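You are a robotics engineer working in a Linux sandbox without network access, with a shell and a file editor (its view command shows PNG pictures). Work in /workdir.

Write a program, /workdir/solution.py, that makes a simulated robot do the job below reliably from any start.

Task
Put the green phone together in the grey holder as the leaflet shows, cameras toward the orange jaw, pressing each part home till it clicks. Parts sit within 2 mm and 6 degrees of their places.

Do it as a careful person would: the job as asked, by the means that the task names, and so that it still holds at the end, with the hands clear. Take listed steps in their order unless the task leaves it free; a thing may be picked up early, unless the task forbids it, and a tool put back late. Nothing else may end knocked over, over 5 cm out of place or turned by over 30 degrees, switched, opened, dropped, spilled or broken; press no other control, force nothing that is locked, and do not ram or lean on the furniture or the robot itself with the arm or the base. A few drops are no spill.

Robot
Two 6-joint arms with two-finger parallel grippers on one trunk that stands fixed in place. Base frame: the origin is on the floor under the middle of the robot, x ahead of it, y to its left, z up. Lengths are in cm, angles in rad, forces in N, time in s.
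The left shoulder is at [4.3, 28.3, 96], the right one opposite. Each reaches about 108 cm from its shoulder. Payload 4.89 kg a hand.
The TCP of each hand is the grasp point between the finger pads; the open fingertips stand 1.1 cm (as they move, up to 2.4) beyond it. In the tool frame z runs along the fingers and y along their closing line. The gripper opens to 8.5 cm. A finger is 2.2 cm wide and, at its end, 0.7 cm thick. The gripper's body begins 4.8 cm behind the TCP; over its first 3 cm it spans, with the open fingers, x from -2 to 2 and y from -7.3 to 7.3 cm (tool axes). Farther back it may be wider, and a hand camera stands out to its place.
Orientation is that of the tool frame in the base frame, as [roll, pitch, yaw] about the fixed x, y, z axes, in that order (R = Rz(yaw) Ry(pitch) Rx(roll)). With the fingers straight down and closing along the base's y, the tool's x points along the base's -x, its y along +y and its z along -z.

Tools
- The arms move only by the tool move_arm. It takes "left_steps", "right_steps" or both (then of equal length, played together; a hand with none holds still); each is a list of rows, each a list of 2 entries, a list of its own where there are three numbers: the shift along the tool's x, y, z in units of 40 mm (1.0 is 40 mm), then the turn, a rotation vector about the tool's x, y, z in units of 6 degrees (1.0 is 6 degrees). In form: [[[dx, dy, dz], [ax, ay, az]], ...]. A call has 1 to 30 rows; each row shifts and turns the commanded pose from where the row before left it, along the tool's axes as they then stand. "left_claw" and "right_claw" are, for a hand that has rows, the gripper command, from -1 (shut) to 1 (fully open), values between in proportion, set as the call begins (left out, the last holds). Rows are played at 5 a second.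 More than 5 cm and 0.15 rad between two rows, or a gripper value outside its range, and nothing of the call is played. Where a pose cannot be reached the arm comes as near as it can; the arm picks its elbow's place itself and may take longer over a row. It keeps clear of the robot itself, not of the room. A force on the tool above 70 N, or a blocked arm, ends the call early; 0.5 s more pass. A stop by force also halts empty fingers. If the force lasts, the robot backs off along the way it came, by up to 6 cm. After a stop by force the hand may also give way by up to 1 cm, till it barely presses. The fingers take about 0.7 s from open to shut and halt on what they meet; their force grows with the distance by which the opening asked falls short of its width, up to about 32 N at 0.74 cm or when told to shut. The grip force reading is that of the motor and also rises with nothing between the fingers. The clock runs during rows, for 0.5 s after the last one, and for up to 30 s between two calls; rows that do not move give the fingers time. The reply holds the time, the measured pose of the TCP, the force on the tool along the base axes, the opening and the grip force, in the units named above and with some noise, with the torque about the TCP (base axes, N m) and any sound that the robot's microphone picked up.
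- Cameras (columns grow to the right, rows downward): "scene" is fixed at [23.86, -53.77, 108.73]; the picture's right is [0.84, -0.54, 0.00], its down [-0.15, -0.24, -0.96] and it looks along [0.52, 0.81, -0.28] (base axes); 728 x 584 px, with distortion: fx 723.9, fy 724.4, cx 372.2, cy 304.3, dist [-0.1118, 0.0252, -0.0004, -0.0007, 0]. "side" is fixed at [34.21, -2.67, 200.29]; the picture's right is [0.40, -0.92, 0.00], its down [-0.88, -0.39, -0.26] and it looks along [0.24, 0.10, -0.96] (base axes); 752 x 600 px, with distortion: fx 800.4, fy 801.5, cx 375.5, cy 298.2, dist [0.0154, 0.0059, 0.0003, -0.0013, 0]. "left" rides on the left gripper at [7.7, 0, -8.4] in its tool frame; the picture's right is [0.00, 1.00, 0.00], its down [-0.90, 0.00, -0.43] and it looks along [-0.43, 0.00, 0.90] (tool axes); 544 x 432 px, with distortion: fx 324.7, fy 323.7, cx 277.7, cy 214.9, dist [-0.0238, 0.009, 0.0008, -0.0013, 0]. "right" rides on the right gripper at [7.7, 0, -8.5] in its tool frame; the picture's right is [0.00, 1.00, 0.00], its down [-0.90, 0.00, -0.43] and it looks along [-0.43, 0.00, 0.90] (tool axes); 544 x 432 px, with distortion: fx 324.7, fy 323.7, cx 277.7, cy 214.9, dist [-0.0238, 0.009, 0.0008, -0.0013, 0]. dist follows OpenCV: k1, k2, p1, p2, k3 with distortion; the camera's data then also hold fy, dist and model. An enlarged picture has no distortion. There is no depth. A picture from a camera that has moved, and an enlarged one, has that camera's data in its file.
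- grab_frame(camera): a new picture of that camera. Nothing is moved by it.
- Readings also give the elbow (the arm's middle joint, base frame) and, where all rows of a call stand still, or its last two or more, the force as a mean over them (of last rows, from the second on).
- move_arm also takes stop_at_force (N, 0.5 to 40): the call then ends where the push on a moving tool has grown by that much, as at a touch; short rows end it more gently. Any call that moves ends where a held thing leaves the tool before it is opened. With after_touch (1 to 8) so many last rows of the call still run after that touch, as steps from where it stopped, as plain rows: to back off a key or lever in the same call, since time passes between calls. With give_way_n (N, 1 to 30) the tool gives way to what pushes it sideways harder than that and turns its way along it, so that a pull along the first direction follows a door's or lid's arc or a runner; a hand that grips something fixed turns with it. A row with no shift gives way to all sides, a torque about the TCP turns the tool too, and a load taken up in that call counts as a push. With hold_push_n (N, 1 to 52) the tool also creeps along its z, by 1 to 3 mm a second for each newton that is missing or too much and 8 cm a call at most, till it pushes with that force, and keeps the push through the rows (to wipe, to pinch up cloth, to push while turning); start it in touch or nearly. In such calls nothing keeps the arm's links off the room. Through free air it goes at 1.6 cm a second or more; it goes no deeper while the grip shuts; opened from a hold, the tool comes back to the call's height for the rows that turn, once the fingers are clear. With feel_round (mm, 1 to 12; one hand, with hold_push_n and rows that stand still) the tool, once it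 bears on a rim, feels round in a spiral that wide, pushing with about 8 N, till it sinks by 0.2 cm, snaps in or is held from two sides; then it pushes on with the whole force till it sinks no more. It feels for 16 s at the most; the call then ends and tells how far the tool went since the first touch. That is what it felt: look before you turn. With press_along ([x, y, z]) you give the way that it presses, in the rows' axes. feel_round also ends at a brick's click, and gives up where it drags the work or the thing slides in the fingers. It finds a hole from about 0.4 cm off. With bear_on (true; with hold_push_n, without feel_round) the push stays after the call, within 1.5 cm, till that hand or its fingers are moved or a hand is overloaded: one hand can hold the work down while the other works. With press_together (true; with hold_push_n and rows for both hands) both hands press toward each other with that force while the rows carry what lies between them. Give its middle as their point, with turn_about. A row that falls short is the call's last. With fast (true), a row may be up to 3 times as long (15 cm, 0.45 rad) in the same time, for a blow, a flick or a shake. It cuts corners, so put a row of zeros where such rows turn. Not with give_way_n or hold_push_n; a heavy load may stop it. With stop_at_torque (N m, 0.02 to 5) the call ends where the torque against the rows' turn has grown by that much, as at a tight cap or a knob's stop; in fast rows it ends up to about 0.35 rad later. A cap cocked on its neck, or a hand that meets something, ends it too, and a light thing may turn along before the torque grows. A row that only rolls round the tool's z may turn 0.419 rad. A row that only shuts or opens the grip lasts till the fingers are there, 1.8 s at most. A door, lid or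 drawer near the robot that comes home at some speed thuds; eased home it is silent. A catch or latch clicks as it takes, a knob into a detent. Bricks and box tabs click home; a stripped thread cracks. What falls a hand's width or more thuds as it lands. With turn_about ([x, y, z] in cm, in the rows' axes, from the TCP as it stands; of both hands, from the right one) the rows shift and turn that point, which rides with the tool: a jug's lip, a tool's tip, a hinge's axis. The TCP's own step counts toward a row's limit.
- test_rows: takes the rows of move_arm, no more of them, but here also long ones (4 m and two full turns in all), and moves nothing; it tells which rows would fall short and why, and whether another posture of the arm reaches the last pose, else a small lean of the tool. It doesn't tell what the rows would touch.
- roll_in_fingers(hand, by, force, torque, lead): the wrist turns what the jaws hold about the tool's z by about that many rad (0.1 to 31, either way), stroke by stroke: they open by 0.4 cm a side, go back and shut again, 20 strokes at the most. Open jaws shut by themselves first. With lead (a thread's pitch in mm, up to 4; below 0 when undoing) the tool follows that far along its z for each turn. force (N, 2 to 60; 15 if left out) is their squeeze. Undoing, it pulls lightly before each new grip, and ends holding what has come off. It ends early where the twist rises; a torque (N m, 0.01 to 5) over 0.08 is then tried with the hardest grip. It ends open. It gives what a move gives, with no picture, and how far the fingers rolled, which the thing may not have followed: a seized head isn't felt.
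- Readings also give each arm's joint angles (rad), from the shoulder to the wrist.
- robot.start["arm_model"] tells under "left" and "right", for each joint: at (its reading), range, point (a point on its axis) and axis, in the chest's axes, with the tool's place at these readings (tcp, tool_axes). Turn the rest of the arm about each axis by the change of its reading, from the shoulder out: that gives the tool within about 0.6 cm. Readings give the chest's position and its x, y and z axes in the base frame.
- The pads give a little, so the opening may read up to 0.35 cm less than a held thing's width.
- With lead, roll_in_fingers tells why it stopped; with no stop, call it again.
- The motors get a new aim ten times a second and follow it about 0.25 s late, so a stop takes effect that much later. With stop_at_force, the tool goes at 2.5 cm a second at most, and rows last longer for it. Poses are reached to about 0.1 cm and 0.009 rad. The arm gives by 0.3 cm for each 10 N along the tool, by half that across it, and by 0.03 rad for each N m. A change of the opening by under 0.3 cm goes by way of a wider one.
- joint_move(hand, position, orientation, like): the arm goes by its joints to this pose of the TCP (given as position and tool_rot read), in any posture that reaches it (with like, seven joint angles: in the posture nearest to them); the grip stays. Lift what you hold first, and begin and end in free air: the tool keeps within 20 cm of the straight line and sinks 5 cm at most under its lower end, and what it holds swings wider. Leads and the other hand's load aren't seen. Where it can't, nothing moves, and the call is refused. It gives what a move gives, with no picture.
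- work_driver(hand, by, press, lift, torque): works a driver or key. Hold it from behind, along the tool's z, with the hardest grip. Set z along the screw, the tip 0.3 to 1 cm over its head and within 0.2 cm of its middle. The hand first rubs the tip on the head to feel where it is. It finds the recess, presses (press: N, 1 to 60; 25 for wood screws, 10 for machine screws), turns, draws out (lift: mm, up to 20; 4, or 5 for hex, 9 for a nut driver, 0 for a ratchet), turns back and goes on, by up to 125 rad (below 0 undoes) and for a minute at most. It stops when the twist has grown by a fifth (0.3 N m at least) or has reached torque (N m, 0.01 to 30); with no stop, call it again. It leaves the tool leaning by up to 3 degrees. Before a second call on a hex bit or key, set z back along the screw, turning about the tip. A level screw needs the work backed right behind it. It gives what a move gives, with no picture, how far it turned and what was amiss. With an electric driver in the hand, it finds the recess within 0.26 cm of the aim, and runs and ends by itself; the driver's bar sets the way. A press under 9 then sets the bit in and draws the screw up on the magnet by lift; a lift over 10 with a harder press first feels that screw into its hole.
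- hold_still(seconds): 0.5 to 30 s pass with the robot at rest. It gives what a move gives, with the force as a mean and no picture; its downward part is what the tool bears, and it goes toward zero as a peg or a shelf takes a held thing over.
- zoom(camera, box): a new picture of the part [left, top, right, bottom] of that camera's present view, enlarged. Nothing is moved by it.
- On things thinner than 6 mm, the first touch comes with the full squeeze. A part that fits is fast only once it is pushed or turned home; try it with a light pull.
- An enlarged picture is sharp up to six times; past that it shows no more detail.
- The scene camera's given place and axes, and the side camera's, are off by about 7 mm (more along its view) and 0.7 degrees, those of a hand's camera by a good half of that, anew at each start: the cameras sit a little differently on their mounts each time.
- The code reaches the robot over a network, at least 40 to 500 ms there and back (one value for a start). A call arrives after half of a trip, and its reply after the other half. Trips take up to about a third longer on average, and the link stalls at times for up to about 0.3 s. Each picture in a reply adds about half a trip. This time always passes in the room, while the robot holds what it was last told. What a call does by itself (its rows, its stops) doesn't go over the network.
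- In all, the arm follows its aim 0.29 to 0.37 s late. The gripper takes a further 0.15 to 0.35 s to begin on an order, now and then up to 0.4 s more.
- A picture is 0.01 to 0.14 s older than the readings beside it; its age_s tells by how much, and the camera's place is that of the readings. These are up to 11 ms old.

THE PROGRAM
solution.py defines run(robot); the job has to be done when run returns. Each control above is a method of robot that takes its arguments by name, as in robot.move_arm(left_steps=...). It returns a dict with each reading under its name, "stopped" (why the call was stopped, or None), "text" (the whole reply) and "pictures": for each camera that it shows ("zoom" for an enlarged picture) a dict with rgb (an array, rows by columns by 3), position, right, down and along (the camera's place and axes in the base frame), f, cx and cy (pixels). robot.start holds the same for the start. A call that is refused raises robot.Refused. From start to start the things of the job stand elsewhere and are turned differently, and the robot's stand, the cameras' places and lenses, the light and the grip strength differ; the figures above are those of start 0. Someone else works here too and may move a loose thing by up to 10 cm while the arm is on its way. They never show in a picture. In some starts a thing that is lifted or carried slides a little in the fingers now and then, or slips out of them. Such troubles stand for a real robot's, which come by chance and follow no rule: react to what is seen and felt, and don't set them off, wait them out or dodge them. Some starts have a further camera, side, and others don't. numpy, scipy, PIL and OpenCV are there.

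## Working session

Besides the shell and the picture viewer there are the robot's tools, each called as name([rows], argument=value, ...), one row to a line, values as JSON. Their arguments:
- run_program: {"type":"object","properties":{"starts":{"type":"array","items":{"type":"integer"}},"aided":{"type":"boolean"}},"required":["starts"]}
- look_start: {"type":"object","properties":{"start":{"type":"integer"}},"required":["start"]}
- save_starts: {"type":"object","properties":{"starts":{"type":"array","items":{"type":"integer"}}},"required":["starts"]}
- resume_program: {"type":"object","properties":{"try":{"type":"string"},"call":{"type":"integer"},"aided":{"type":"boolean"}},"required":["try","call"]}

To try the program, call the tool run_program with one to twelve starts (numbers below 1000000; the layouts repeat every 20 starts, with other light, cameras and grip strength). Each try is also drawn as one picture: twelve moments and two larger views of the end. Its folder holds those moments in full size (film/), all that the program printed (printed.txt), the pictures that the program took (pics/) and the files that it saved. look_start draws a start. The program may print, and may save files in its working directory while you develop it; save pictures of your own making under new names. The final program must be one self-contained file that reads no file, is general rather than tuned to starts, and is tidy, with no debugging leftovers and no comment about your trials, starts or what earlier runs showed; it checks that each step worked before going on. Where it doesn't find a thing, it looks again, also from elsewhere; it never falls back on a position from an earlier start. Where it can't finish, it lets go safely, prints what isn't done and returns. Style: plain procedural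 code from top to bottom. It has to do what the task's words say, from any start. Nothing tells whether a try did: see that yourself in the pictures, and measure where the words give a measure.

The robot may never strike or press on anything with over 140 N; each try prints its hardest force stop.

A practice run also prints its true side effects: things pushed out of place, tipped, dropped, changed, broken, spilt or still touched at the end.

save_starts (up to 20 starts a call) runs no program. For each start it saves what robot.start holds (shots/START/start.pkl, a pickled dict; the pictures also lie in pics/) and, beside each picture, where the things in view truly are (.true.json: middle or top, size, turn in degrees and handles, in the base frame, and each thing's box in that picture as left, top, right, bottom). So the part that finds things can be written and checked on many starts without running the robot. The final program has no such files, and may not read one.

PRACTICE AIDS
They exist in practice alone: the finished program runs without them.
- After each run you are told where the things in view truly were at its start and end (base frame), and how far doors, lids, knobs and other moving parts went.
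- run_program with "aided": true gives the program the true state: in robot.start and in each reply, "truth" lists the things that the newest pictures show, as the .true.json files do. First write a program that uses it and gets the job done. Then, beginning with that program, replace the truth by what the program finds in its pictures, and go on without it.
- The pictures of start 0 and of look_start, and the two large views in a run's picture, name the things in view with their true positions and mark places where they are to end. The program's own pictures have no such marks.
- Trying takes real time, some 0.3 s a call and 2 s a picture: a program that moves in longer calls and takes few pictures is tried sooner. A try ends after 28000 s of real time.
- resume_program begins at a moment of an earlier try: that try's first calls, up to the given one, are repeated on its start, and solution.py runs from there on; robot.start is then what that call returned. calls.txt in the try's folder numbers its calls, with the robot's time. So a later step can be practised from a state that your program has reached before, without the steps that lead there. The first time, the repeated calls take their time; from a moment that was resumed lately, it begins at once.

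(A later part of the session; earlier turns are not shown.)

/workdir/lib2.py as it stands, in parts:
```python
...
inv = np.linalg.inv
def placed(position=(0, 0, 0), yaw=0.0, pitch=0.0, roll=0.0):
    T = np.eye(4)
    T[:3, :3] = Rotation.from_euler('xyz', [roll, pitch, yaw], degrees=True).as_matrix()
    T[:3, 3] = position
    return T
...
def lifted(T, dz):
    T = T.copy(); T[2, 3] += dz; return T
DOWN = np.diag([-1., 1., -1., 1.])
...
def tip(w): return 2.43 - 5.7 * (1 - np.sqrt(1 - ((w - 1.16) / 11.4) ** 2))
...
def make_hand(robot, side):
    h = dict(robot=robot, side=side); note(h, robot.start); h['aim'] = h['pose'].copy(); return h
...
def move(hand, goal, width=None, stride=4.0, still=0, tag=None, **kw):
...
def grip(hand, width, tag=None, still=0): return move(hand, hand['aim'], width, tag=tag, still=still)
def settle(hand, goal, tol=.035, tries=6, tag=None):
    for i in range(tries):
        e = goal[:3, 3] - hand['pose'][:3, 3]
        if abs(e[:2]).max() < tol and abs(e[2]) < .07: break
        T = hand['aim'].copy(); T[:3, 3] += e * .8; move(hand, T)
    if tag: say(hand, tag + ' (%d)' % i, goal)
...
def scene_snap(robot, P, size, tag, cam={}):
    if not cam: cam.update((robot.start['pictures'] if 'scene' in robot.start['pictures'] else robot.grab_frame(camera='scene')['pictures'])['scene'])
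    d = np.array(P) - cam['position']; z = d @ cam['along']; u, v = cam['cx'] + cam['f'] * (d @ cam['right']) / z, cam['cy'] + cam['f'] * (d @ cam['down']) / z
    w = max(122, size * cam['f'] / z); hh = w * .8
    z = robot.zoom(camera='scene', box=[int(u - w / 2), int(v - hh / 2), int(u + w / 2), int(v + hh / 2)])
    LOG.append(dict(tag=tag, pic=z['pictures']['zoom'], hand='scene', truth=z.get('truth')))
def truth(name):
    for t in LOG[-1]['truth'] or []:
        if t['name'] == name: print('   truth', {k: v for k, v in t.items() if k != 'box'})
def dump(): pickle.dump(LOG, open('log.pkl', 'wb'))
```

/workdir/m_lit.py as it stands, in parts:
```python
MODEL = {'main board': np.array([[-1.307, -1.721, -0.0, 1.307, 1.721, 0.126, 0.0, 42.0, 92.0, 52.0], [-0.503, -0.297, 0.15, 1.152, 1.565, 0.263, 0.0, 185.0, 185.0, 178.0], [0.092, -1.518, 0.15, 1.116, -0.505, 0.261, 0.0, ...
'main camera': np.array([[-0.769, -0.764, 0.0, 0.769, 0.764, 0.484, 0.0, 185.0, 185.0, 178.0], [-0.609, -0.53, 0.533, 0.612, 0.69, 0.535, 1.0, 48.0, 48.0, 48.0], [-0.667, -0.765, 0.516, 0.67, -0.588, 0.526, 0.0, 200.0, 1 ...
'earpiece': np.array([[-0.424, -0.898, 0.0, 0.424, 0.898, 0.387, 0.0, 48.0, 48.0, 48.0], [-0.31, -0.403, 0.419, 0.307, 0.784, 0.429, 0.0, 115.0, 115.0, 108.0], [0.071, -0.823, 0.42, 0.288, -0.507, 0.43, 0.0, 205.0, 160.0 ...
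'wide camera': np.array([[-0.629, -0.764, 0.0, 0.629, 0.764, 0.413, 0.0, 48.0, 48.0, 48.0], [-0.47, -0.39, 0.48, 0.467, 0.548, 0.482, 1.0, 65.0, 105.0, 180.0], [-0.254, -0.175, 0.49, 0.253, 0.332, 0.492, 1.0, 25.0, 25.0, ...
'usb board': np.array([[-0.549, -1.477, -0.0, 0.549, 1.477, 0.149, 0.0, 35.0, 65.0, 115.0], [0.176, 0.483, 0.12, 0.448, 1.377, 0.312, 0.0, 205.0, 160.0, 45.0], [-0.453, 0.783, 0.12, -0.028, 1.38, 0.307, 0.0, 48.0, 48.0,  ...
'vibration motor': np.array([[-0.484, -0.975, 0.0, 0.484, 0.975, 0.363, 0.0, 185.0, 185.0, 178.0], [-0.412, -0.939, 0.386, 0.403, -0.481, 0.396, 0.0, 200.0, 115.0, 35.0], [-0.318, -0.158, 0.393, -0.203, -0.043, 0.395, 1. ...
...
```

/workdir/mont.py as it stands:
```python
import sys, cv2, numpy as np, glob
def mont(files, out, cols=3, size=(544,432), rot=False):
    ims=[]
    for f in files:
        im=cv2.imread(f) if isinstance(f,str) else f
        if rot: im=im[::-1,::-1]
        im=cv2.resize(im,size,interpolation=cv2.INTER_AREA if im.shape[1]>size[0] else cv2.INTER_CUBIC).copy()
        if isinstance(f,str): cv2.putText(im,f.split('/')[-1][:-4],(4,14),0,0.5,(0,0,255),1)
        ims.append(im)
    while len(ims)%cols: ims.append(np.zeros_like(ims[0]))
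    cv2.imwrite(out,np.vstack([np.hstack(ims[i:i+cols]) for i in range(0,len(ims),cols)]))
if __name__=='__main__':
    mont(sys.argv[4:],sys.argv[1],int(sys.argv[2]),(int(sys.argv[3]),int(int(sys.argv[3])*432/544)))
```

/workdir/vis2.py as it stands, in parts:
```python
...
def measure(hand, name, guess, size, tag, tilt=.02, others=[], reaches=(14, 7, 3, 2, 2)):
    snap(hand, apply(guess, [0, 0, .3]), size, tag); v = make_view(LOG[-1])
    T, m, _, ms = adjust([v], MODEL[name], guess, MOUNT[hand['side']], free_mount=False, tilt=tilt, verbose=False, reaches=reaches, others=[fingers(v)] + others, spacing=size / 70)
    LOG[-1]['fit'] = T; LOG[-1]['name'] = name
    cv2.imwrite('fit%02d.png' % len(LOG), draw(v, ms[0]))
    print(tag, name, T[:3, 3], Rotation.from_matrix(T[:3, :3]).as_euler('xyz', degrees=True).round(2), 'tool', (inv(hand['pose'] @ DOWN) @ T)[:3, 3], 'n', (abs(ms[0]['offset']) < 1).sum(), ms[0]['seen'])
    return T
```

resume_program(try="012_start1", call=128)

```text
start 1: the program ran to its end; ended at 259 s after 86 calls; force stops 0; side effects: none; picture: runs/013_start1/film.png
truly, at the start (base frame, cm): bare phone frame middle [68.1, 12.0, 75.5], turned -90.0 degrees; main board middle [62.9, -13.8, 75.4], turned -92.0 degrees; main camera middle [73.9, -13.4, 75.5], turned -92.0 degrees; earpiece middle [68.3, -23.8, 75.4], turned -92.0 degrees; wide camera middle [68.5, -18.4, 75.5], turned -92.0 degrees; usb board middle [73.5, -24.0, 75.4], turned -92.0 degrees; vibration motor middle [73.7, -18.6, 75.4], turned -92.0 degrees; loudspeaker middle [68.7, -13.2, 75.5], turned -92.0 degrees; slim battery middle [75.4, 20.5, 75.4], turned -90.0 degrees; board cover middle [62.6, -21.8, 75.3], turned -92.0 degrees; port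 cover middle [57.6, -18.0, 75.3], turned -92.0 degrees; green back shell middle [62.4, 20.4, 75.0], turned -90.0 degrees; small parts mat middle [65.9, -18.3, 74.6], turned -92.0 degrees; large parts mat middle [68.1, 16.2, 74.6], turned -90.0 degrees; red tape gun middle [72.4, 40.4, 76.9], turned 10.0 degrees; green phone leaflet middle [90.8, 4.2, 88.5], turned -86.0 degrees
truly, at the end (base frame, cm): bare phone frame middle [70.0, 0.0, 76.3], turned -90.0 degrees; main board middle [67.5, -8.0, 74.2], turned -89.0 degrees; main camera middle [74.0, -13.4, 75.5], turned -92.0 degrees; earpiece middle [68.4, -23.8, 75.4], turned -92.0 degrees; wide camera middle [68.6, -18.4, 75.5], turned -92.0 degrees; usb board middle [73.4, -24.7, 75.4], turned -89.0 degrees; vibration motor middle [73.8, -18.5, 75.4], turned -92.0 degrees; loudspeaker middle [68.9, -13.1, 75.5], turned -92.0 degrees; slim battery middle [75.4, 20.5, 75.4], turned -90.0 degrees; board cover middle [62.6, -21.8, 75.3], turned -92.0 degrees; port cover middle [57.6, -18.0, 75.3], turned -92.0 degrees; green back shell middle [62.4, 20.4, 75.0], turned -90.0 degrees; small parts mat middle [66.0, -18.3, 74.6], turned -92.0 degrees; green phone leaflet middle [90.8, 4.2, 88.5], turned -86.0 degrees; large parts mat middle [68.1, 16.2, 74.6], turned -90.0 degrees; brown return carton right bottom flap middle [61.3, 60.0, 74.4], turned to -0.0 degrees (shut 90.0, open 0.0)
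truly, parts that move: brown return carton right bottom flap turns from 90 (shut) to 0 (open) degrees: -0 at the start, -0 to -0 on the way, -0 at the end; brown return carton back bottom flap turns from 90 (shut) to 0 (open) degrees: 0 at the start, 0 to 0 on the way, 0 at the end
3 at [73.84 -0.85 81.17] err [0.04 0.04 0.04] F [ 0.05 -0.04  0.06] M [-0.01, -0.05, -0.02] w 4.99 0.0 
loudspeaker h 0.34 w 2.00 r t 166.7 at [ 68.83 -13.16  78.11] err [-0.    0.08  0.09] F [-0.14 -0.25  3.35] M [0.03, 0.0, -0.02] w 1.57 0.1 
loudspeaker h 0.30 w 2.00 r t 174.9 at [ 68.78 -13.13  78.11] err [0.01 0.13 0.17] F [-0.21 -0.17  4.1 ] M [0.04, 0.0, 0.0] w 1.5 0.2 
loudspeaker h 0.23 w 2.00 r t 180.1 at [ 68.74 -13.22  78.03] err [-0.04  0.13  0.12] F [-0.8  -0.08  2.57] M [0.04, 0.02, -0.01] w 1.51 1.1 
loudspeaker h 0.20 w 2.00 r t 185.3 at [ 68.74 -13.11  77.95] err [-0.03  0.26  0.1 ] F [-0.23  1.2   2.33] M [0.07, 0.01, 0.02] w 1.56 0.9 
loudspeaker h 0.09 w 2.00 r t 190.1 at [ 68.71 -13.2   77.7 ] err [-0.01  0.16 -0.06] F [-0.11 -0.13 -0.19] M [-0.02, -0.03, -0.01] w 2.01 17.7 
board cover h 0.10 w 3.43 r t 197.4 at [ 62.66 -21.91  77.62] err [-0.04  0.16 -0.07] F [ 0.12 -0.23  0.45] M [-0.02, 0.02, -0.01] w 2.95 0.0 
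board cover h 0.10 w 3.43 r t 202.1 at [ 62.59 -21.81  77.62] err [-0.04  0.15 -0.03] F [-0.15  0.01  0.2 ] M [0.01, -0.01, 0.01] w 2.96 0.1 
board cover h 0.00 w 3.43 r t 207.0 at [ 62.59 -21.83  77.52] err [-0.03  0.1   0.01] F [-0.15  0.04 -0.03] M [0.01, 0.0, 0.01] w 2.96 0.1 
board cover h -0.08 w 3.43 r t 212.4 at [ 62.62 -21.81  77.44] err [-0.07  0.13 -0.02] F [ 0.04 -0.1  -0.02] M [-0.02, 0.01, 0.04] w 3.46 16.8 
usb board h 0.19 w 2.95 r t 220.1 at [ 73.53 -24.05  77.87] err [0.02 0.14 0.08] F [-0.42 -0.01  2.07] M [0.0, 0.02, 0.0] w 2.49 0.0 
usb board h 0.14 w 2.95 r t 225.0 at [ 73.49 -24.02  77.7 ] err [-0.05  0.12  0.  ] F [-0.17  0.02  0.64] M [0.02, -0.02, 0.01] w 2.52 0.0 
usb board h 0.05 w 2.95 r t 230.0 at [ 73.52 -24.02  77.61] err [-0.09  0.15 -0.1 ] F [ 0.13 -0.07  0.24] M [0.02, -0.02, -0.01] w 2.5 0.1 
usb board h -0.05 w 2.95 r t 234.7 at [ 73.54 -24.04  77.53] err [-0.03  0.12 -0.12] F [-0.01 -0.34  0.31] M [-0.03, -0.04, -0.02] w 2.51 0.3 
usb board h -0.12 w 2.95 r t 239.5 at [ 73.55 -24.06  77.48] err [-0.03  0.09 -0.04] F [ 0.56 -1.39  0.8 ] M [-0.06, -0.03, -0.02] w 2.55 1.3 
main camera h 0.39 w 1.53 r t 246.8 at [ 73.92 -13.47  78.19] err [-0.09  0.15  0.17] F [-0.27  0.5   2.29] M [0.02, -0.01, 0.04] w 1.04 0.1 
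main camera h 0.33 w 1.53 r t 252.8 at [ 73.93 -13.47  78.18] err [-0.02  0.13  0.16] F [-0.77 -0.61  3.06] M [-0.02, 0.02, 0.0] w 1.06 0.1 
main camera h 0.23 w 1.53 r t 257.1 at [ 73.94 -13.39  77.85] err [-0.01  0.08 -0.04] F [ 0.11  0.06 -0.07] M [0.0, 0.03, 0.01] w 1.5 17.9
```

```bash
cd /workdir && cut -c1-200 runs/013_start1/printed.txt | head -10; cat runs/013_start1/calls.txt | sed -n '125,145p'
```

```text
frame frame [69.986 -0.017 76.101] [-0.08 -0.02 -0.04] tool [ 0.665  6.124 -4.085] n 362 406
press r t 147.9 at [73.93 -0.88 79.21] err [0.13 0.01 0.03] F [ 0.22  0.08 -0.27] M [0.0, 0.01, 0.03] w 0.0 31.6 
press r t 149.2 at [73.81 -0.86 79.01] err [ 0.01  0.03 -0.02] F [-0.29  0.07 -0.41] M [0.0, 0.01, 0.0] w 0.0 31.2 
press r t 150.5 at [73.83 -0.85 78.9 ] err [0.03 0.04 0.02] F [ 0.01  0.05 -0.15] M [0.01, -0.04, -0.03] w 0.0 31.5 
press r t 151.8 at [73.91 -0.88 78.73] err [ 0.11  0.01 -0.  ] F [0.22 0.4  0.18] M [-0.05, -0.03, 0.0] w 0.0 33.5 
press r t 153.1 at [73.88 -0.87 78.72] err [0.08 0.02 0.14] F [ 1.53 -0.73  3.69] M [0.0, -0.05, 0.01] w 0.0 33.9 
press r t 154.3 at [73.88 -0.87 78.72] err [0.08 0.02 0.29] F [ 1.48 -0.77  5.66] M [-0.01, -0.04, 0.02] w 0.0 33.8 
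up r t 156.3 at [73.84 -0.85 81.17] err [0.04 0.04 0.04] F [ 0.05 -0.04  0.06] M [-0.01, -0.05, -0.02] w 4.99 0.0 
loudspeaker h 0.34 w 2.00 r t 166.7 at [ 68.83 -13.16  78.11] err [-0.    0.08  0.09] F [-0.14 -0.25  3.35] M [0.03, 0.0, -0.02] w 1.57 0.1 
loudspeaker h 0.30 w 2.00 r t 174.9 at [ 68.78 -13.13  78.11] err [0.01 0.13 0.17] F [-0.21 -0.17  4.1 ] M [0.04, 0.0, 0.0] w 1.5 0.2 
125 140.5 s move_arm
126 141.8 s move_arm
127 143.0 s move_arm
128 143.1 s zoom
129 143.2 s zoom
130 145.3 s move_arm
131 146.6 s move_arm
132 147.9 s move_arm
133 149.2 s move_arm
134 150.5 s move_arm
135 151.8 s move_arm
136 153.1 s move_arm
137 154.3 s move_arm
138 156.3 s move_arm
139 158.0 s move_arm
140 159.1 s move_arm
141 159.9 s move_arm
142 160.8 s move_arm
143 166.7 s move_arm
144 168.0 s move_arm
145 169.1 s move_arm
```

View /workdir/runs/013_start1/film.png

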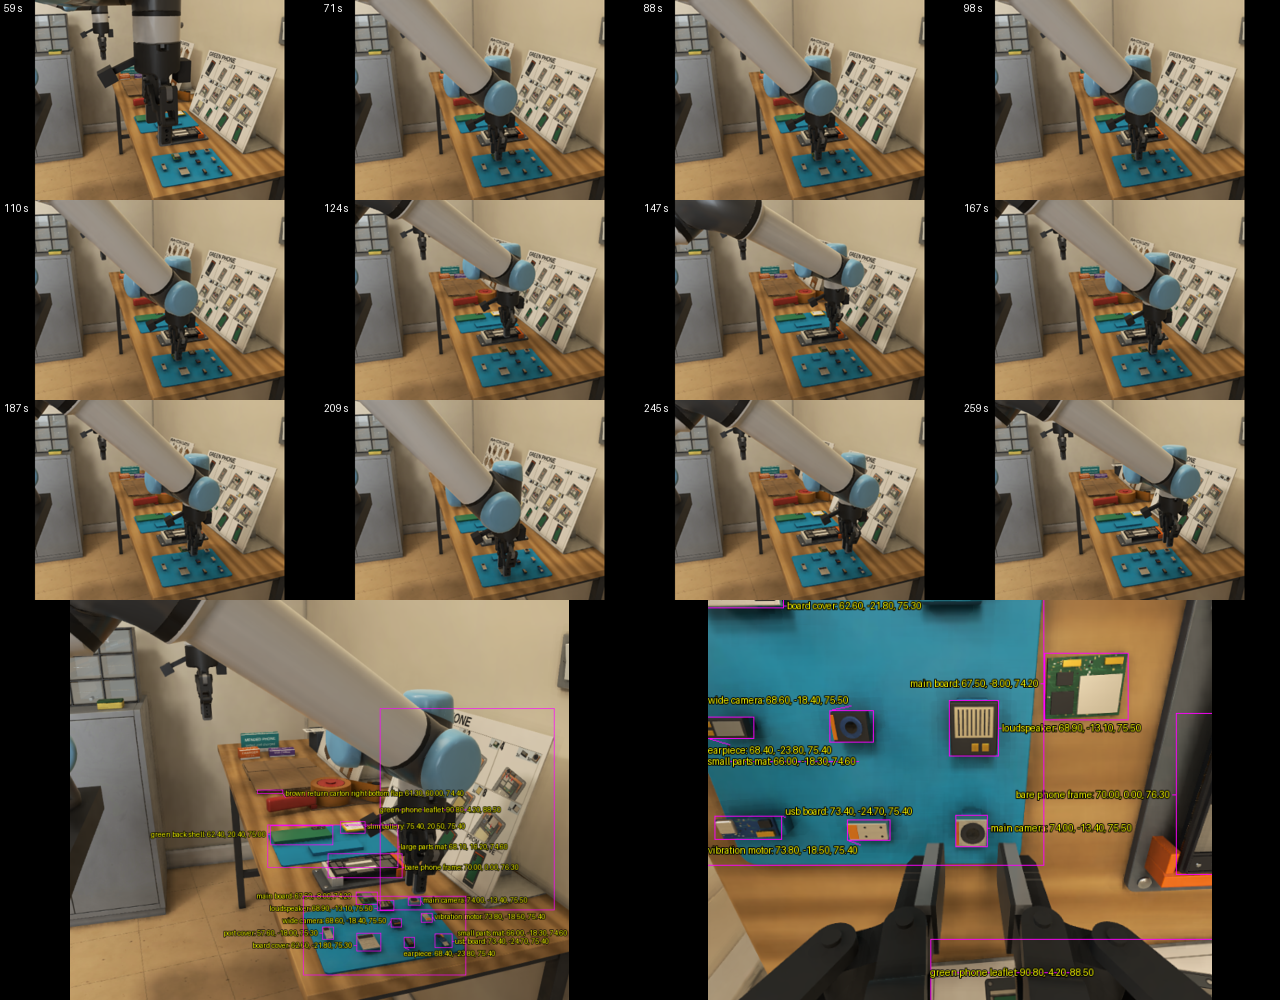

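```bash
cd /workdir && cat > exp10.py <<'EOF'
def run(robot):
    L, R = make_hand(robot, 'left'), make_hand(robot, 'right')
    move(R, placed([69.3, -1, 80]) @ DOWN, 7, still=2)
    w = R['opening']
    for d in (1.2, .8, .6, .45, .35, .25, .18, .12, .06, 0, -.06):
        P = placed([69.3, 2.887 - w / 2 - d, 76.35 + tip(w) + .25]) @ DOWN
        move(R, P, still=1); y0 = R['pose'][1, 3]
        move(R, lifted(R['aim'], -.9), stride=.1, stop_at_force=3)
        p = R['pose'][:3, 3]
        print('d %.2f (before %.2f) reach %.2f model %.2f' % (2.887 - w / 2 - p[1], 2.887 - w / 2 - y0, p[2] - 76.35, tip(w)), R['force'], R['opening'], bool(R['reply']['stopped']))
        if d == .35: scene_snap(robot, [69.3, 2.9, 76.4], 3, 'x')
        move(R, lifted(R['aim'], .8))
    move(R, placed([62, -8, 80]) @ DOWN, 3, still=2)
    scene_snap(robot, [62, -8, 78], 6, 'x')
    move(R, placed([62, -8, 80], 55) @ DOWN, 3, still=2)
    scene_snap(robot, [62, -8, 78], 6, 'x')
    grip(R, 0, still=2)
    scene_snap(robot, [62, -8, 78], 6, 'x')
    dump()
EOF
cat vis2.py lib2.py m_lit.py exp10.py > solution.py; python -c "import solution"
```

```text
(no output)
```

resume_program(try="008_start1", call=52)

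```text
start 1: the program ran to its end; ended at 113 s after 42 calls; force stops 0; side effects: none; picture: runs/014_start1/film.png
truly, at the start (base frame, cm): bare phone frame middle [68.1, 12.0, 75.5], turned -90.0 degrees; main board middle [62.9, -13.8, 75.4], turned -92.0 degrees; main camera middle [73.9, -13.4, 75.5], turned -92.0 degrees; earpiece middle [68.3, -23.8, 75.4], turned -92.0 degrees; wide camera middle [68.5, -18.4, 75.5], turned -92.0 degrees; usb board middle [73.5, -24.0, 75.4], turned -92.0 degrees; vibration motor middle [73.7, -18.6, 75.4], turned -92.0 degrees; loudspeaker middle [68.7, -13.2, 75.5], turned -92.0 degrees; slim battery middle [75.4, 20.5, 75.4], turned -90.0 degrees; board cover middle [62.6, -21.8, 75.3], turned -92.0 degrees; port cover middle [57.6, -18.0, 75.3], turned -92.0 degrees; green back shell middle [62.4, 20.4, 75.0], turned -90.0 degrees; small parts mat middle [65.9, -18.3, 74.6], turned -92.0 degrees; large parts mat middle [68.1, 16.2, 74.6], turned -90.0 degrees; red tape gun middle [72.4, 40.4, 76.9], turned 10.0 degrees; green phone leaflet middle [90.8, 4.2, 88.5], turned -86.0 degrees
truly, at the end (base frame, cm): bare phone frame middle [70.0, 0.0, 76.3], turned -90.0 degrees; main board middle [62.9, -13.8, 75.4], turned -92.0 degrees; main camera middle [73.9, -13.4, 75.5], turned -92.0 degrees; earpiece middle [68.3, -23.8, 75.4], turned -92.0 degrees; wide camera middle [68.5, -18.4, 75.5], turned -92.0 degrees; usb board middle [73.5, -24.0, 75.4], turned -92.0 degrees; vibration motor middle [73.7, -18.6, 75.4], turned -92.0 degrees; loudspeaker middle [68.7, -13.2, 75.5], turned -92.0 degrees; slim battery middle [75.4, 20.5, 75.4], turned -90.0 degrees; board cover middle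 [62.6, -21.8, 75.3], turned -92.0 degrees; port cover middle [57.6, -18.0, 75.3], turned -92.0 degrees; green back shell middle [62.4, 20.4, 75.0], turned -90.0 degrees; small parts mat middle [65.9, -18.3, 74.6], turned -92.0 degrees; large parts mat middle [68.1, 16.2, 74.6], turned -90.0 degrees; green phone leaflet middle [90.8, 4.2, 88.5], turned -86.0 degrees; brown return carton right bottom flap middle [61.3, 60.0, 74.4], turned to -0.0 degrees (shut 90.0, open 0.0)
truly, parts that move: brown return carton right bottom flap turns from 90 (shut) to 0 (open) degrees: -0 at the start, -0 to -0 on the way, -0 at the end
d 1.31 (before 1.25) reach 1.59 model 1.61 [0.3 0.5 0.2] 7.06 True
d 0.88 (before 0.95) reach 1.59 model 1.61 [-1.3 -1.3  1.3] 7.06 True
d 0.62 (before 0.63) reach 1.60 model 1.61 [-0.2  0.2  0.6] 7.06 True
d 0.42 (before 0.45) reach 1.59 model 1.61 [0.1 0.2 0.5] 7.06 True
d 0.41 (before 0.43) reach 1.60 model 1.61 [0.3 0.8 0.2] 7.06 True
d 0.22 (before 0.21) reach 1.59 model 1.61 [0.4 0.1 0.6] 7.06 True
d 0.17 (before 0.15) reach 1.59 model 1.61 [0.2 0.2 0.9] 7.06 True
d 0.15 (before 0.12) reach 1.56 model 1.61 [ 0.2 -0.7  1.2] 7.06 True
d 0.03 (before 0.05) reach 1.51 model 1.61 [ 0.   0.5 -1. ] 7.06 True
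d 0.03 (before -0.01) reach 1.45 model 1.61 [-0.4 -0.7  1.2] 7.06 True
d -0.12 (before -0.10) reach 0.95 model 1.61 [ 0.4  0.  -0.3] 7.06 False
```

```bash
cd /workdir && python mont.py my/m1.png 2 720 $(ls runs/014_start1/pics/*_zoom.png | tail -4)
```

```text
(no output)
```

View /workdir/my/m1.png

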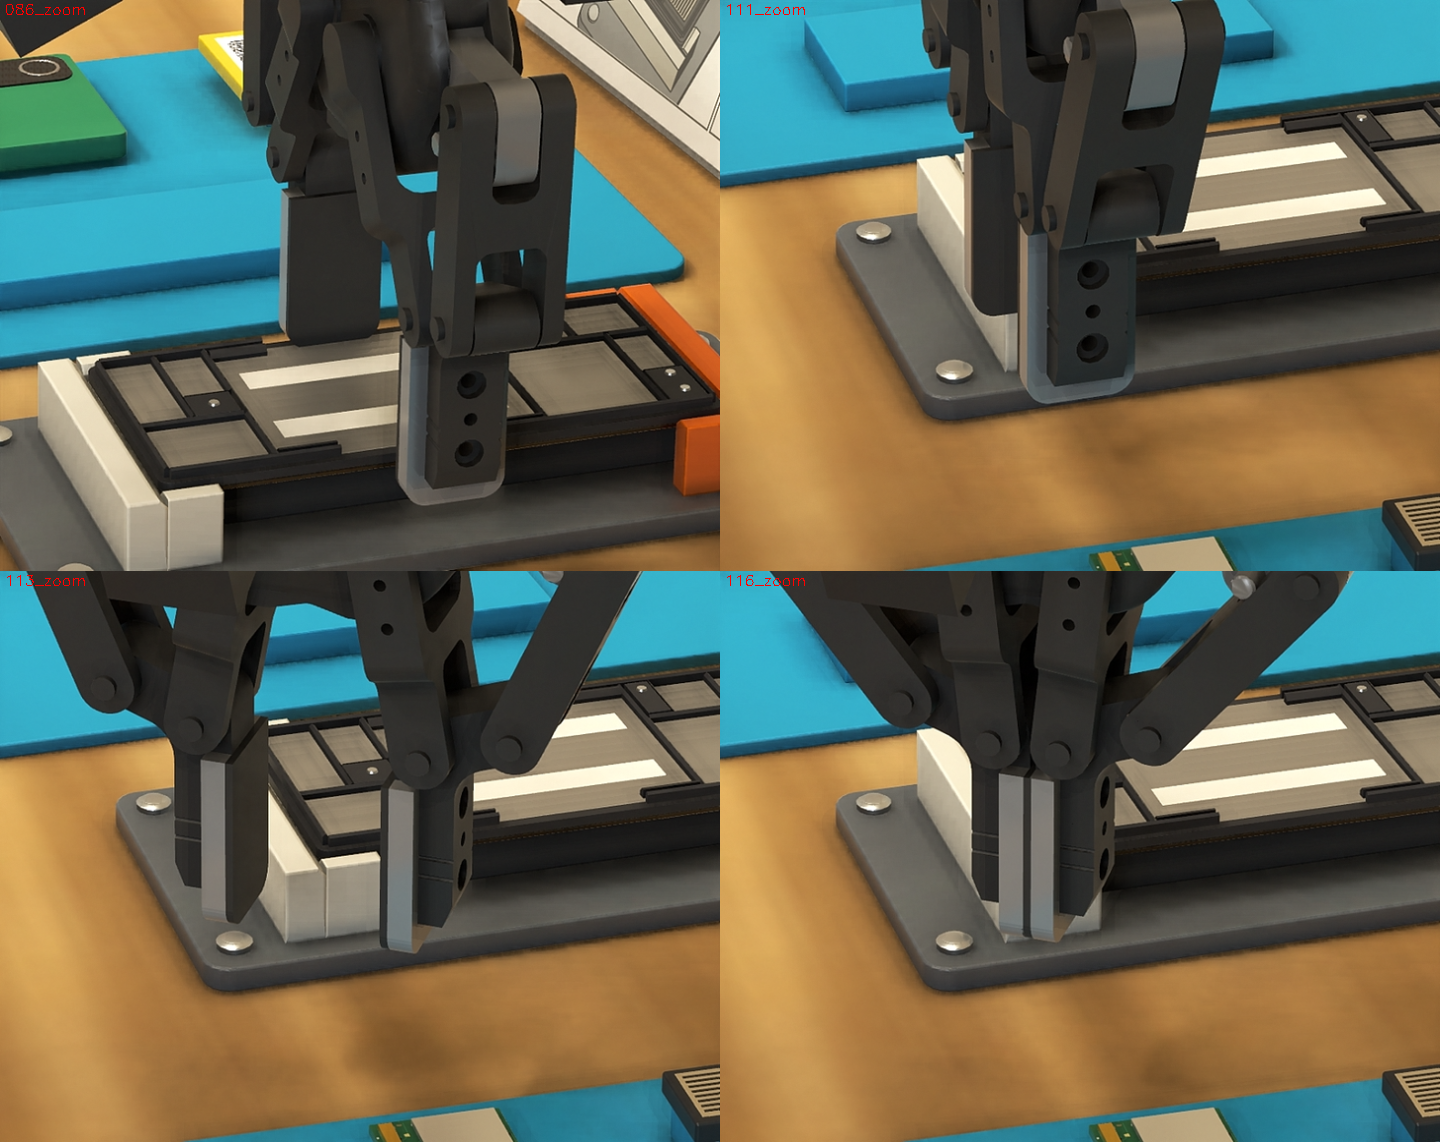

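```bash
cd /workdir && cat > exp11.py <<'EOF'
def run(robot):
    L, R = make_hand(robot, 'left'), make_hand(robot, 'right')
    for name, at, hs in (('loudspeaker', (68.772, -13.256), (.2,)), ('board cover', (62.622, -21.832), (.03,)), ('usb board', (73.538, -24.046), (0,))):
        B = placed([*at, 75.2], -2.2); w = 2 * MODEL[name][0, 4]
        move(R, lifted(B, 4.5) @ DOWN, w + .7, still=1)
        for h in hs:
            G = placed([0, 0, tip(w) + h]) @ DOWN
            move(R, B @ G, still=1); settle(R, B @ G, tol=.05, tries=4); z = R['pose'][2, 3] - tip(w) - 75.2
            for d in (.2, -.12, -.45):
                grip(R, w + d, '%s h %.2f ask %.2f' % (name, z, w + d), still=2)
                measure(R, name, lifted(B, .04), 4.5, 'm', tilt=.05)
            grip(R, w + .7)
        move(R, lifted(R['aim'], 2.5))
    dump()
EOF
cat vis2.py lib2.py m_lit.py exp11.py > solution.py; python -c "import solution"
```

```text
(no output)
```

resume_program(try="008_start1", call=52)

```text
start 1: the program ran to its end; ended at 101 s after 38 calls; force stops 0; side effects: none; picture: runs/015_start1/film.png
truly, at the start (base frame, cm): bare phone frame middle [68.1, 12.0, 75.5], turned -90.0 degrees; main board middle [62.9, -13.8, 75.4], turned -92.0 degrees; main camera middle [73.9, -13.4, 75.5], turned -92.0 degrees; earpiece middle [68.3, -23.8, 75.4], turned -92.0 degrees; wide camera middle [68.5, -18.4, 75.5], turned -92.0 degrees; usb board middle [73.5, -24.0, 75.4], turned -92.0 degrees; vibration motor middle [73.7, -18.6, 75.4], turned -92.0 degrees; loudspeaker middle [68.7, -13.2, 75.5], turned -92.0 degrees; slim battery middle [75.4, 20.5, 75.4], turned -90.0 degrees; board cover middle [62.6, -21.8, 75.3], turned -92.0 degrees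; port cover middle [57.6, -18.0, 75.3], turned -92.0 degrees; green back shell middle [62.4, 20.4, 75.0], turned -90.0 degrees; small parts mat middle [65.9, -18.3, 74.6], turned -92.0 degrees; large parts mat middle [68.1, 16.2, 74.6], turned -90.0 degrees; red tape gun middle [72.4, 40.4, 76.9], turned 10.0 degrees; green phone leaflet middle [90.8, 4.2, 88.5], turned -86.0 degrees
truly, at the end (base frame, cm): bare phone frame middle [70.0, 0.0, 76.3], turned -90.0 degrees; main board middle [62.9, -13.8, 75.4], turned -92.0 degrees; main camera middle [73.9, -13.4, 75.5], turned -92.0 degrees; earpiece middle [68.3, -23.8, 75.4], turned -92.0 degrees; wide camera middle [68.5, -18.4, 75.5], turned -92.0 degrees; usb board middle [73.5, -24.0, 75.4], turned -92.0 degrees; vibration motor middle [73.7, -18.6, 75.4], turned -92.0 degrees; loudspeaker middle [68.7, -13.2, 75.5], turned -92.0 degrees; slim battery middle [75.4, 20.5, 75.4], turned -90.0 degrees; board cover middle [62.7, -21.1, 75.3], turned -92.0 degrees; port cover middle [57.6, -18.0, 75.3], turned -92.0 degrees; green back shell middle [62.4, 20.4, 75.0], turned -90.0 degrees; small parts mat middle [65.9, -18.3, 74.6], turned -92.0 degrees; green phone leaflet middle [90.8, 4.2, 88.5], turned -86.0 degrees; brown return carton right bottom flap middle [61.3, 60.0, 74.4], turned to -0.0 degrees (shut 90.0, open 0.0); brown return carton back bottom flap middle [60.9, 63.0, 75.1], turned to 0.0 degrees (shut 90.0, open 0.0)
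truly, parts that move: brown return carton right bottom flap turns from 90 (shut) to 0 (open) degrees: -0 at the start, -0 to -0 on the way, -0 at the end; brown return carton back bottom flap turns from 90 (shut) to 0 (open) degrees: 0 at the start, 0 to 0 on the way, 0 at the end
loudspeaker h 0.26 ask 2.20 r t 69.4 at [ 68.8  -13.26  77.86] err [-0.13 -0.22 -0.18] F [-0.27 -0.21  0.07] M [0.02, 0.01, 0.01] w 2.25 0.0 
m loudspeaker [ 68.752 -13.272  75.264] [ 0.06  0.11 -2.18] tool [-0.048 -0.005 -2.596] n 507 507
loudspeaker h 0.26 ask 1.88 r t 71.7 at [ 68.8  -13.26  77.86] err [-0.13 -0.22 -0.18] F [-0.01 -0.14  0.04] M [-0.04, 0.02, 0.0] w 2.0 5.1 
m loudspeaker [ 68.761 -13.271  75.272] [-0.07  0.07 -1.83] tool [-0.039 -0.004 -2.588] n 437 437
loudspeaker h 0.26 ask 1.55 r t 73.5 at [ 68.8  -13.26  77.86] err [-0.13 -0.22 -0.18] F [-0.14 -0.05  0.16] M [0.02, -0.02, 0.01] w 2.0 19.6 
m loudspeaker [ 68.76  -13.272  75.27 ] [-0.07  0.07 -1.83] tool [-0.04  -0.004 -2.59 ] n 437 437
board cover h -0.04 ask 3.63 r t 83.5 at [ 62.59 -21.88  77.56] err [-0.13 -0.19 -0.11] F [ 0.01 -0.11  0.04] M [-0.02, -0.02, 0.0] w 3.65 0.0 
m board cover [ 62.697 -21.807  75.163] [-0.07 -0.72 -2.33] tool [ 0.099  0.085 -2.397] n 222 234
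board cover h -0.04 ask 3.31 r t 85.7 at [ 62.59 -21.88  77.51] err [-0.13 -0.19 -0.16] F [-0.07 -0.2   1.  ] M [0.02, 0.06, 0.02] w 3.32 0.1 
m board cover [ 62.77  -21.713  75.103] [-0.17  0.22 -2.12] tool [ 0.169  0.182 -2.407] n 113 191
board cover h -0.04 ask 2.98 r t 87.2 at [ 62.6  -21.88  77.53] err [-0.12 -0.19 -0.14] F [ 0.   -0.14  0.33] M [0.02, 0.0, 0.03] w 2.93 0.1 
m board cover [ 62.957 -21.707  74.808] [ 0.33  1.3  -1.79] tool [ 0.345  0.195 -2.722] n 78 138
usb board h -0.04 ask 3.15 r t 94.5 at [ 73.5  -24.03  77.52] err [-0.1  -0.12 -0.25] F [ 0.2  -0.1   0.18] M [-0.01, 0.0, 0.05] w 3.1 0.0 
m usb board [ 73.508 -24.038  75.265] [ 0.62  0.01 -1.91] tool [ 0.002  0.    -2.255] n 135 162
usb board h -0.04 ask 2.83 r t 96.0 at [ 73.5  -24.03  77.52] err [-0.1  -0.12 -0.25] F [-0.23 -0.07 -0.02] M [0.03, -0.02, -0.02] w 2.96 3.6 
m usb board [ 73.518 -23.936  75.258] [ 1.62 -0.27 -1.06] tool [ 0.008  0.103 -2.262] n 105 141
usb board h -0.04 ask 2.50 r t 97.9 at [ 73.5  -24.03  77.53] err [-0.1  -0.12 -0.24] F [-0.16  0.1   0.09] M [-0.05, -0.01, 0.04] w 2.96 19.2 
m usb board [ 73.553 -24.031  75.212] [ 1.17 -0.25 -1.46] tool [ 0.046  0.009 -2.318] n 107 139
```

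```bash
cd /workdir && cut -c1-200 runs/015_start1/printed.txt; python mont.py my/m1.png 3 544 $(ls runs/015_start1/pics/*_zoom.png | tail -9)
```

```text
loudspeaker h 0.26 ask 2.20 r t 69.4 at [ 68.8  -13.26  77.86] err [-0.13 -0.22 -0.18] F [-0.27 -0.21  0.07] M [0.02, 0.01, 0.01] w 2.25 0.0 
m loudspeaker [ 68.752 -13.272  75.264] [ 0.06  0.11 -2.18] tool [-0.048 -0.005 -2.596] n 507 507
loudspeaker h 0.26 ask 1.88 r t 71.7 at [ 68.8  -13.26  77.86] err [-0.13 -0.22 -0.18] F [-0.01 -0.14  0.04] M [-0.04, 0.02, 0.0] w 2.0 5.1 
m loudspeaker [ 68.761 -13.271  75.272] [-0.07  0.07 -1.83] tool [-0.039 -0.004 -2.588] n 437 437
loudspeaker h 0.26 ask 1.55 r t 73.5 at [ 68.8  -13.26  77.86] err [-0.13 -0.22 -0.18] F [-0.14 -0.05  0.16] M [0.02, -0.02, 0.01] w 2.0 19.6 
m loudspeaker [ 68.76  -13.272  75.27 ] [-0.07  0.07 -1.83] tool [-0.04  -0.004 -2.59 ] n 437 437
board cover h -0.04 ask 3.63 r t 83.5 at [ 62.59 -21.88  77.56] err [-0.13 -0.19 -0.11] F [ 0.01 -0.11  0.04] M [-0.02, -0.02, 0.0] w 3.65 0.0 
m board cover [ 62.697 -21.807  75.163] [-0.07 -0.72 -2.33] tool [ 0.099  0.085 -2.397] n 222 234
board cover h -0.04 ask 3.31 r t 85.7 at [ 62.59 -21.88  77.51] err [-0.13 -0.19 -0.16] F [-0.07 -0.2   1.  ] M [0.02, 0.06, 0.02] w 3.32 0.1 
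m board cover [ 62.77  -21.713  75.103] [-0.17  0.22 -2.12] tool [ 0.169  0.182 -2.407] n 113 191
board cover h -0.04 ask 2.98 r t 87.2 at [ 62.6  -21.88  77.53] err [-0.12 -0.19 -0.14] F [ 0.   -0.14  0.33] M [0.02, 0.0, 0.03] w 2.93 0.1 
m board cover [ 62.957 -21.707  74.808] [ 0.33  1.3  -1.79] tool [ 0.345  0.195 -2.722] n 78 138
usb board h -0.04 ask 3.15 r t 94.5 at [ 73.5  -24.03  77.52] err [-0.1  -0.12 -0.25] F [ 0.2  -0.1   0.18] M [-0.01, 0.0, 0.05] w 3.1 0.0 
m usb board [ 73.508 -24.038  75.265] [ 0.62  0.01 -1.91] tool [ 0.002  0.    -2.255] n 135 162
usb board h -0.04 ask 2.83 r t 96.0 at [ 73.5  -24.03  77.52] err [-0.1  -0.12 -0.25] F [-0.23 -0.07 -0.02] M [0.03, -0.02, -0.02] w 2.96 3.6 
m usb board [ 73.518 -23.936  75.258] [ 1.62 -0.27 -1.06] tool [ 0.008  0.103 -2.262] n 105 141
usb board h -0.04 ask 2.50 r t 97.9 at [ 73.5  -24.03  77.53] err [-0.1  -0.12 -0.24] F [-0.16  0.1   0.09] M [-0.05, -0.01, 0.04] w 2.96 19.2 
m usb board [ 73.553 -24.031  75.212] [ 1.17 -0.25 -1.46] tool [ 0.046  0.009 -2.318] n 107 139
```

View /workdir/my/m1.png

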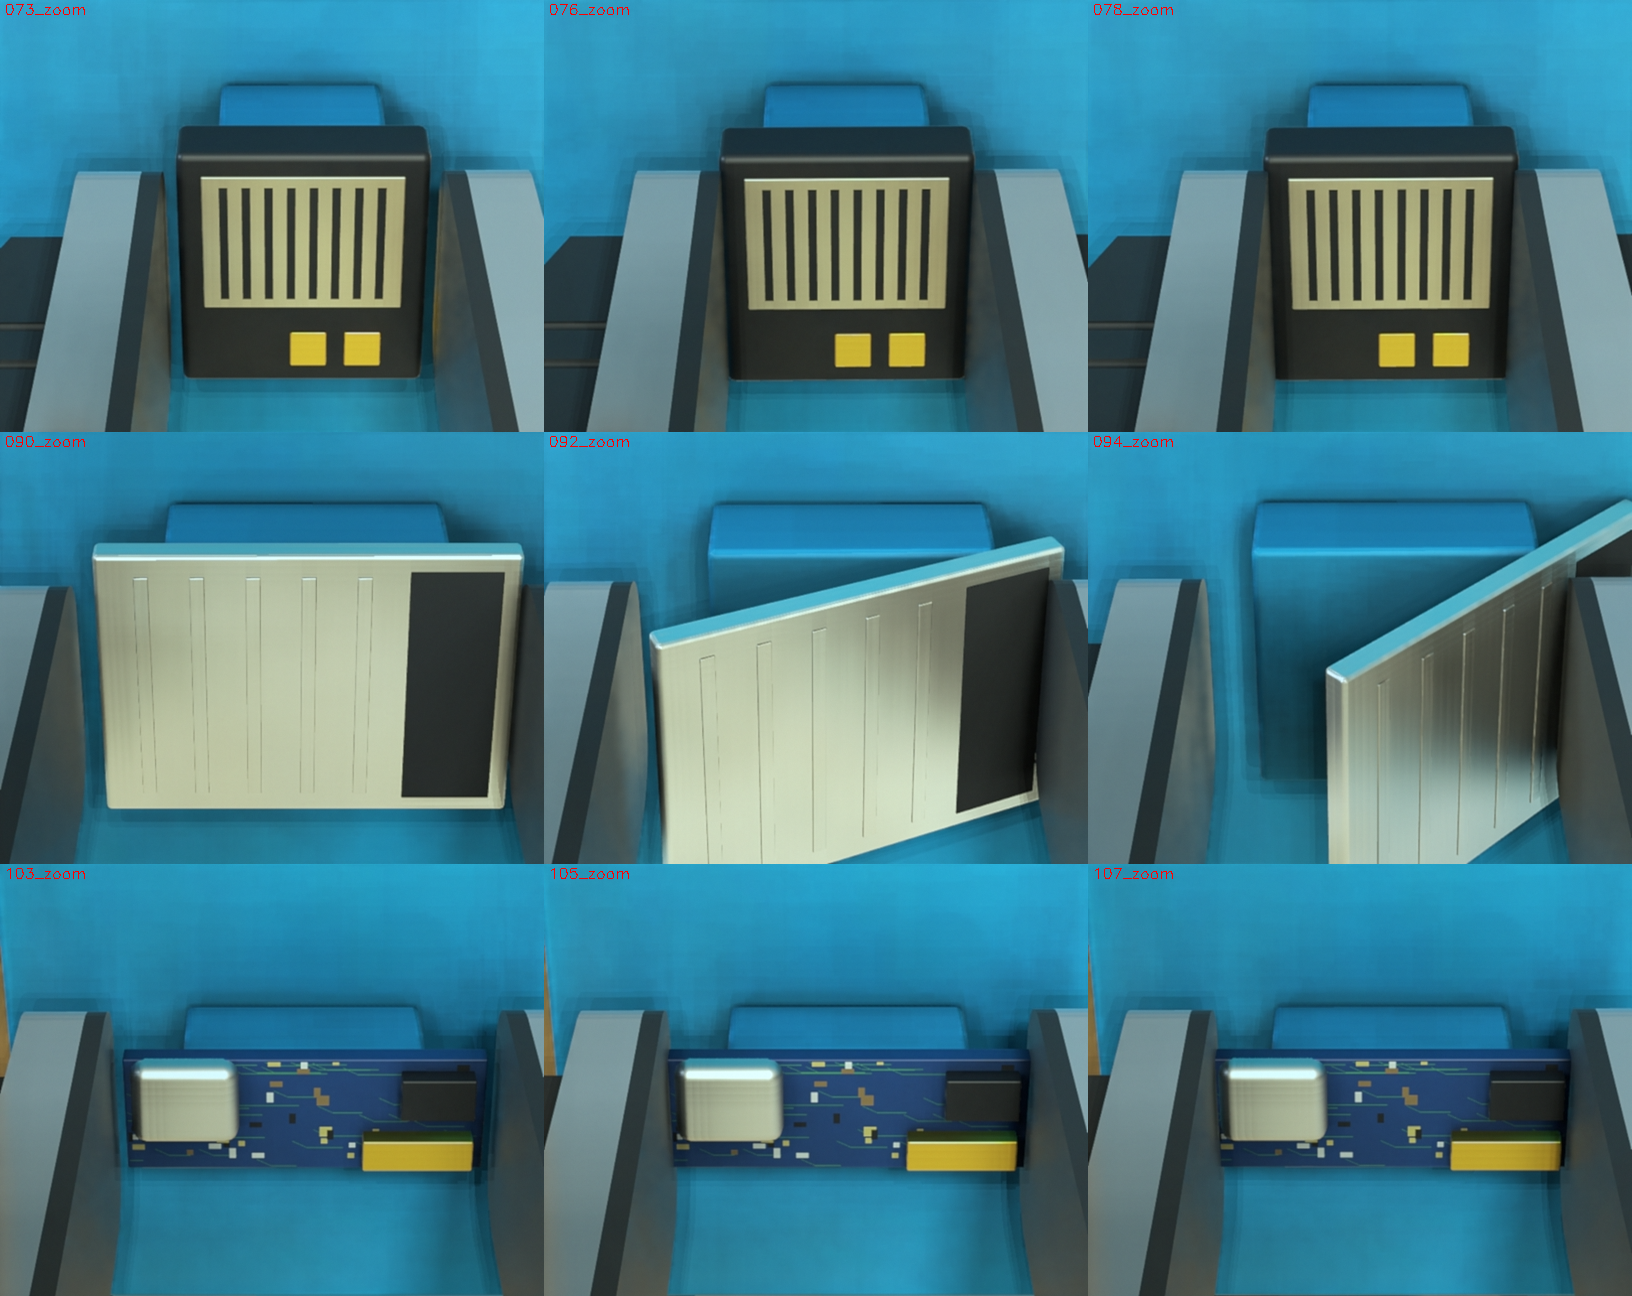

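```bash
cd /workdir && cat > exp12.py <<'EOF'
# name: where it lies, pocket (u, v, z), tip height over its foot, grip shift along u, top, press shift
JOB = {'main board': ((62.936, -13.817), (3.818, -.878, 0), -.1, 0, .3, 0),
       'earpiece': ((68.334, -23.842), (5.767, -.063, 0), .08, 0, .45, 0),
       'main camera': ((73.946, -13.468), (5.427, 1.82, 0), .13, 0, .55, 0),
       'wide camera': ((68.548, -18.455), (3.82, 1.82, 0), .08, -.35, .5, -.45),
       'usb board': ((73.538, -24.046), (-5.642, 1.11, 0), -.12, 0, .3, 0),
       'vibration motor': ((73.741, -18.671), (-4.39, 1.61, 0), .05, 0, .4, 0),
       'loudspeaker': ((68.772, -13.256), (-5.05, -1.587, 0), .13, 0, .5, 0),
       'slim battery': ((75.446, 20.455), (-.7, 0, 0), .08, 0, .45, 0),
       'board cover': ((62.622, -21.832), (3.818, -.878, .3), -.15, 0, .2, 0),
       'port cover': ((57.564, -18.031), (-5.642, 1.11, .3), -.15, 0, .2, 0),
       'green back shell': ((62.484, 20.413), (0, 0, 0), .2, 0, .8, 0)}
def touch(hand, depth, force=3, tag='touch'):
    return move(hand, lifted(hand['aim'], -depth), stride=.15, stop_at_force=force, tag=tag)
def run(robot):
    L, R = make_hand(robot, 'left'), make_hand(robot, 'right')
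    F = placed([69.988, -.013, 76.0], .04); H = R
    for name, (at, pocket, h, shift, top, pshift) in JOB.items():
        print('=====', name)
        big = at[1] > 0
        if big and H is R: move(R, lifted(R['aim'], 8)); move(R, placed([55, -35, 92]) @ DOWN); H = L; move(L, placed([62, 20, 88]) @ DOWN)
        if not big and H is L: move(L, lifted(L['aim'], 8)); move(L, placed([55, 35, 92]) @ DOWN); H = R; move(R, placed([62, -15, 88]) @ DOWN)
        foot = 74.6 if 'shell' in name else 75.2
        B = placed([*at, foot], 0 if big else -2.2); w = 2 * MODEL[name][0, 4]; size = max(4.5, w + 2.2, 2.6 * MODEL[name][0, 3])
        move(H, lifted(B, 4.5) @ DOWN, w + 1, still=2)
        B = measure(H, name, lifted(B, .04), size, 'before', tilt=0); dz = B[2, 3] - foot; B[2, 3] = foot
        G = placed([shift, 0, tip(w) + h]) @ DOWN
        move(H, B @ G, still=1); settle(H, B @ G, tol=.06, tries=4, tag='settled')
        for d in (.2, -.12, -.6): grip(H, w + d)
        G = inv(B) @ H['pose']
        move(H, lifted(H['aim'], 2.5), still=2, tag='up')
        T = lifted(measure(H, name, lifted(H['pose'] @ inv(G), dz), size, 'held'), -dz); G = inv(T) @ H['pose']
        P = F @ placed([pocket[0], pocket[1], .35 + pocket[2]])
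        move(H, lifted(P @ G, 1.8)); move(H, lifted(P @ G, .6), still=1); settle(H, lifted(P @ G, .6), tol=.04, tag='above')
        touch(H, .9); print('   part over its place', (inv(P) @ H['pose'] @ inv(G))[:3, 3])
        if big:
            for f in (6, 10): r = touch(H, .8, f, 'press held')
            print('   part over its place', (inv(P) @ H['pose'] @ inv(G))[:3, 3])
        grip(H, w + .35, 'open'); move(H, lifted(H['aim'], 2), still=2)
        T = measure(H, name, lifted(P, dz), size, 'left', tilt=.1); print('   off', (inv(lifted(P, dz)) @ T)[:3, 3])
        G = placed([pshift, 0, tip(0) + top]) @ DOWN
        move(H, lifted(P @ G, 1.5), 0, still=2); move(H, lifted(P @ G, .4))
        for f in (3, 6, 10, 15):
            r = touch(H, 1.2, f, 'press %d' % f); print('   over', round(H['pose'][2, 3] - (P @ G)[2, 3], 2))
            if 'heard' in r['text']: break
        move(H, lifted(P @ G, 2)); grip(H, w + 1, still=1)
        T = measure(H, name, lifted(P, dz), size, 'pressed', tilt=.1); print('   off', (inv(lifted(P, dz)) @ T)[:3, 3]); truth(name)
    dump()
EOF
cat vis2.py lib2.py m_lit.py exp12.py > solution.py; python -c "import solution"
```

```text
(no output)
```

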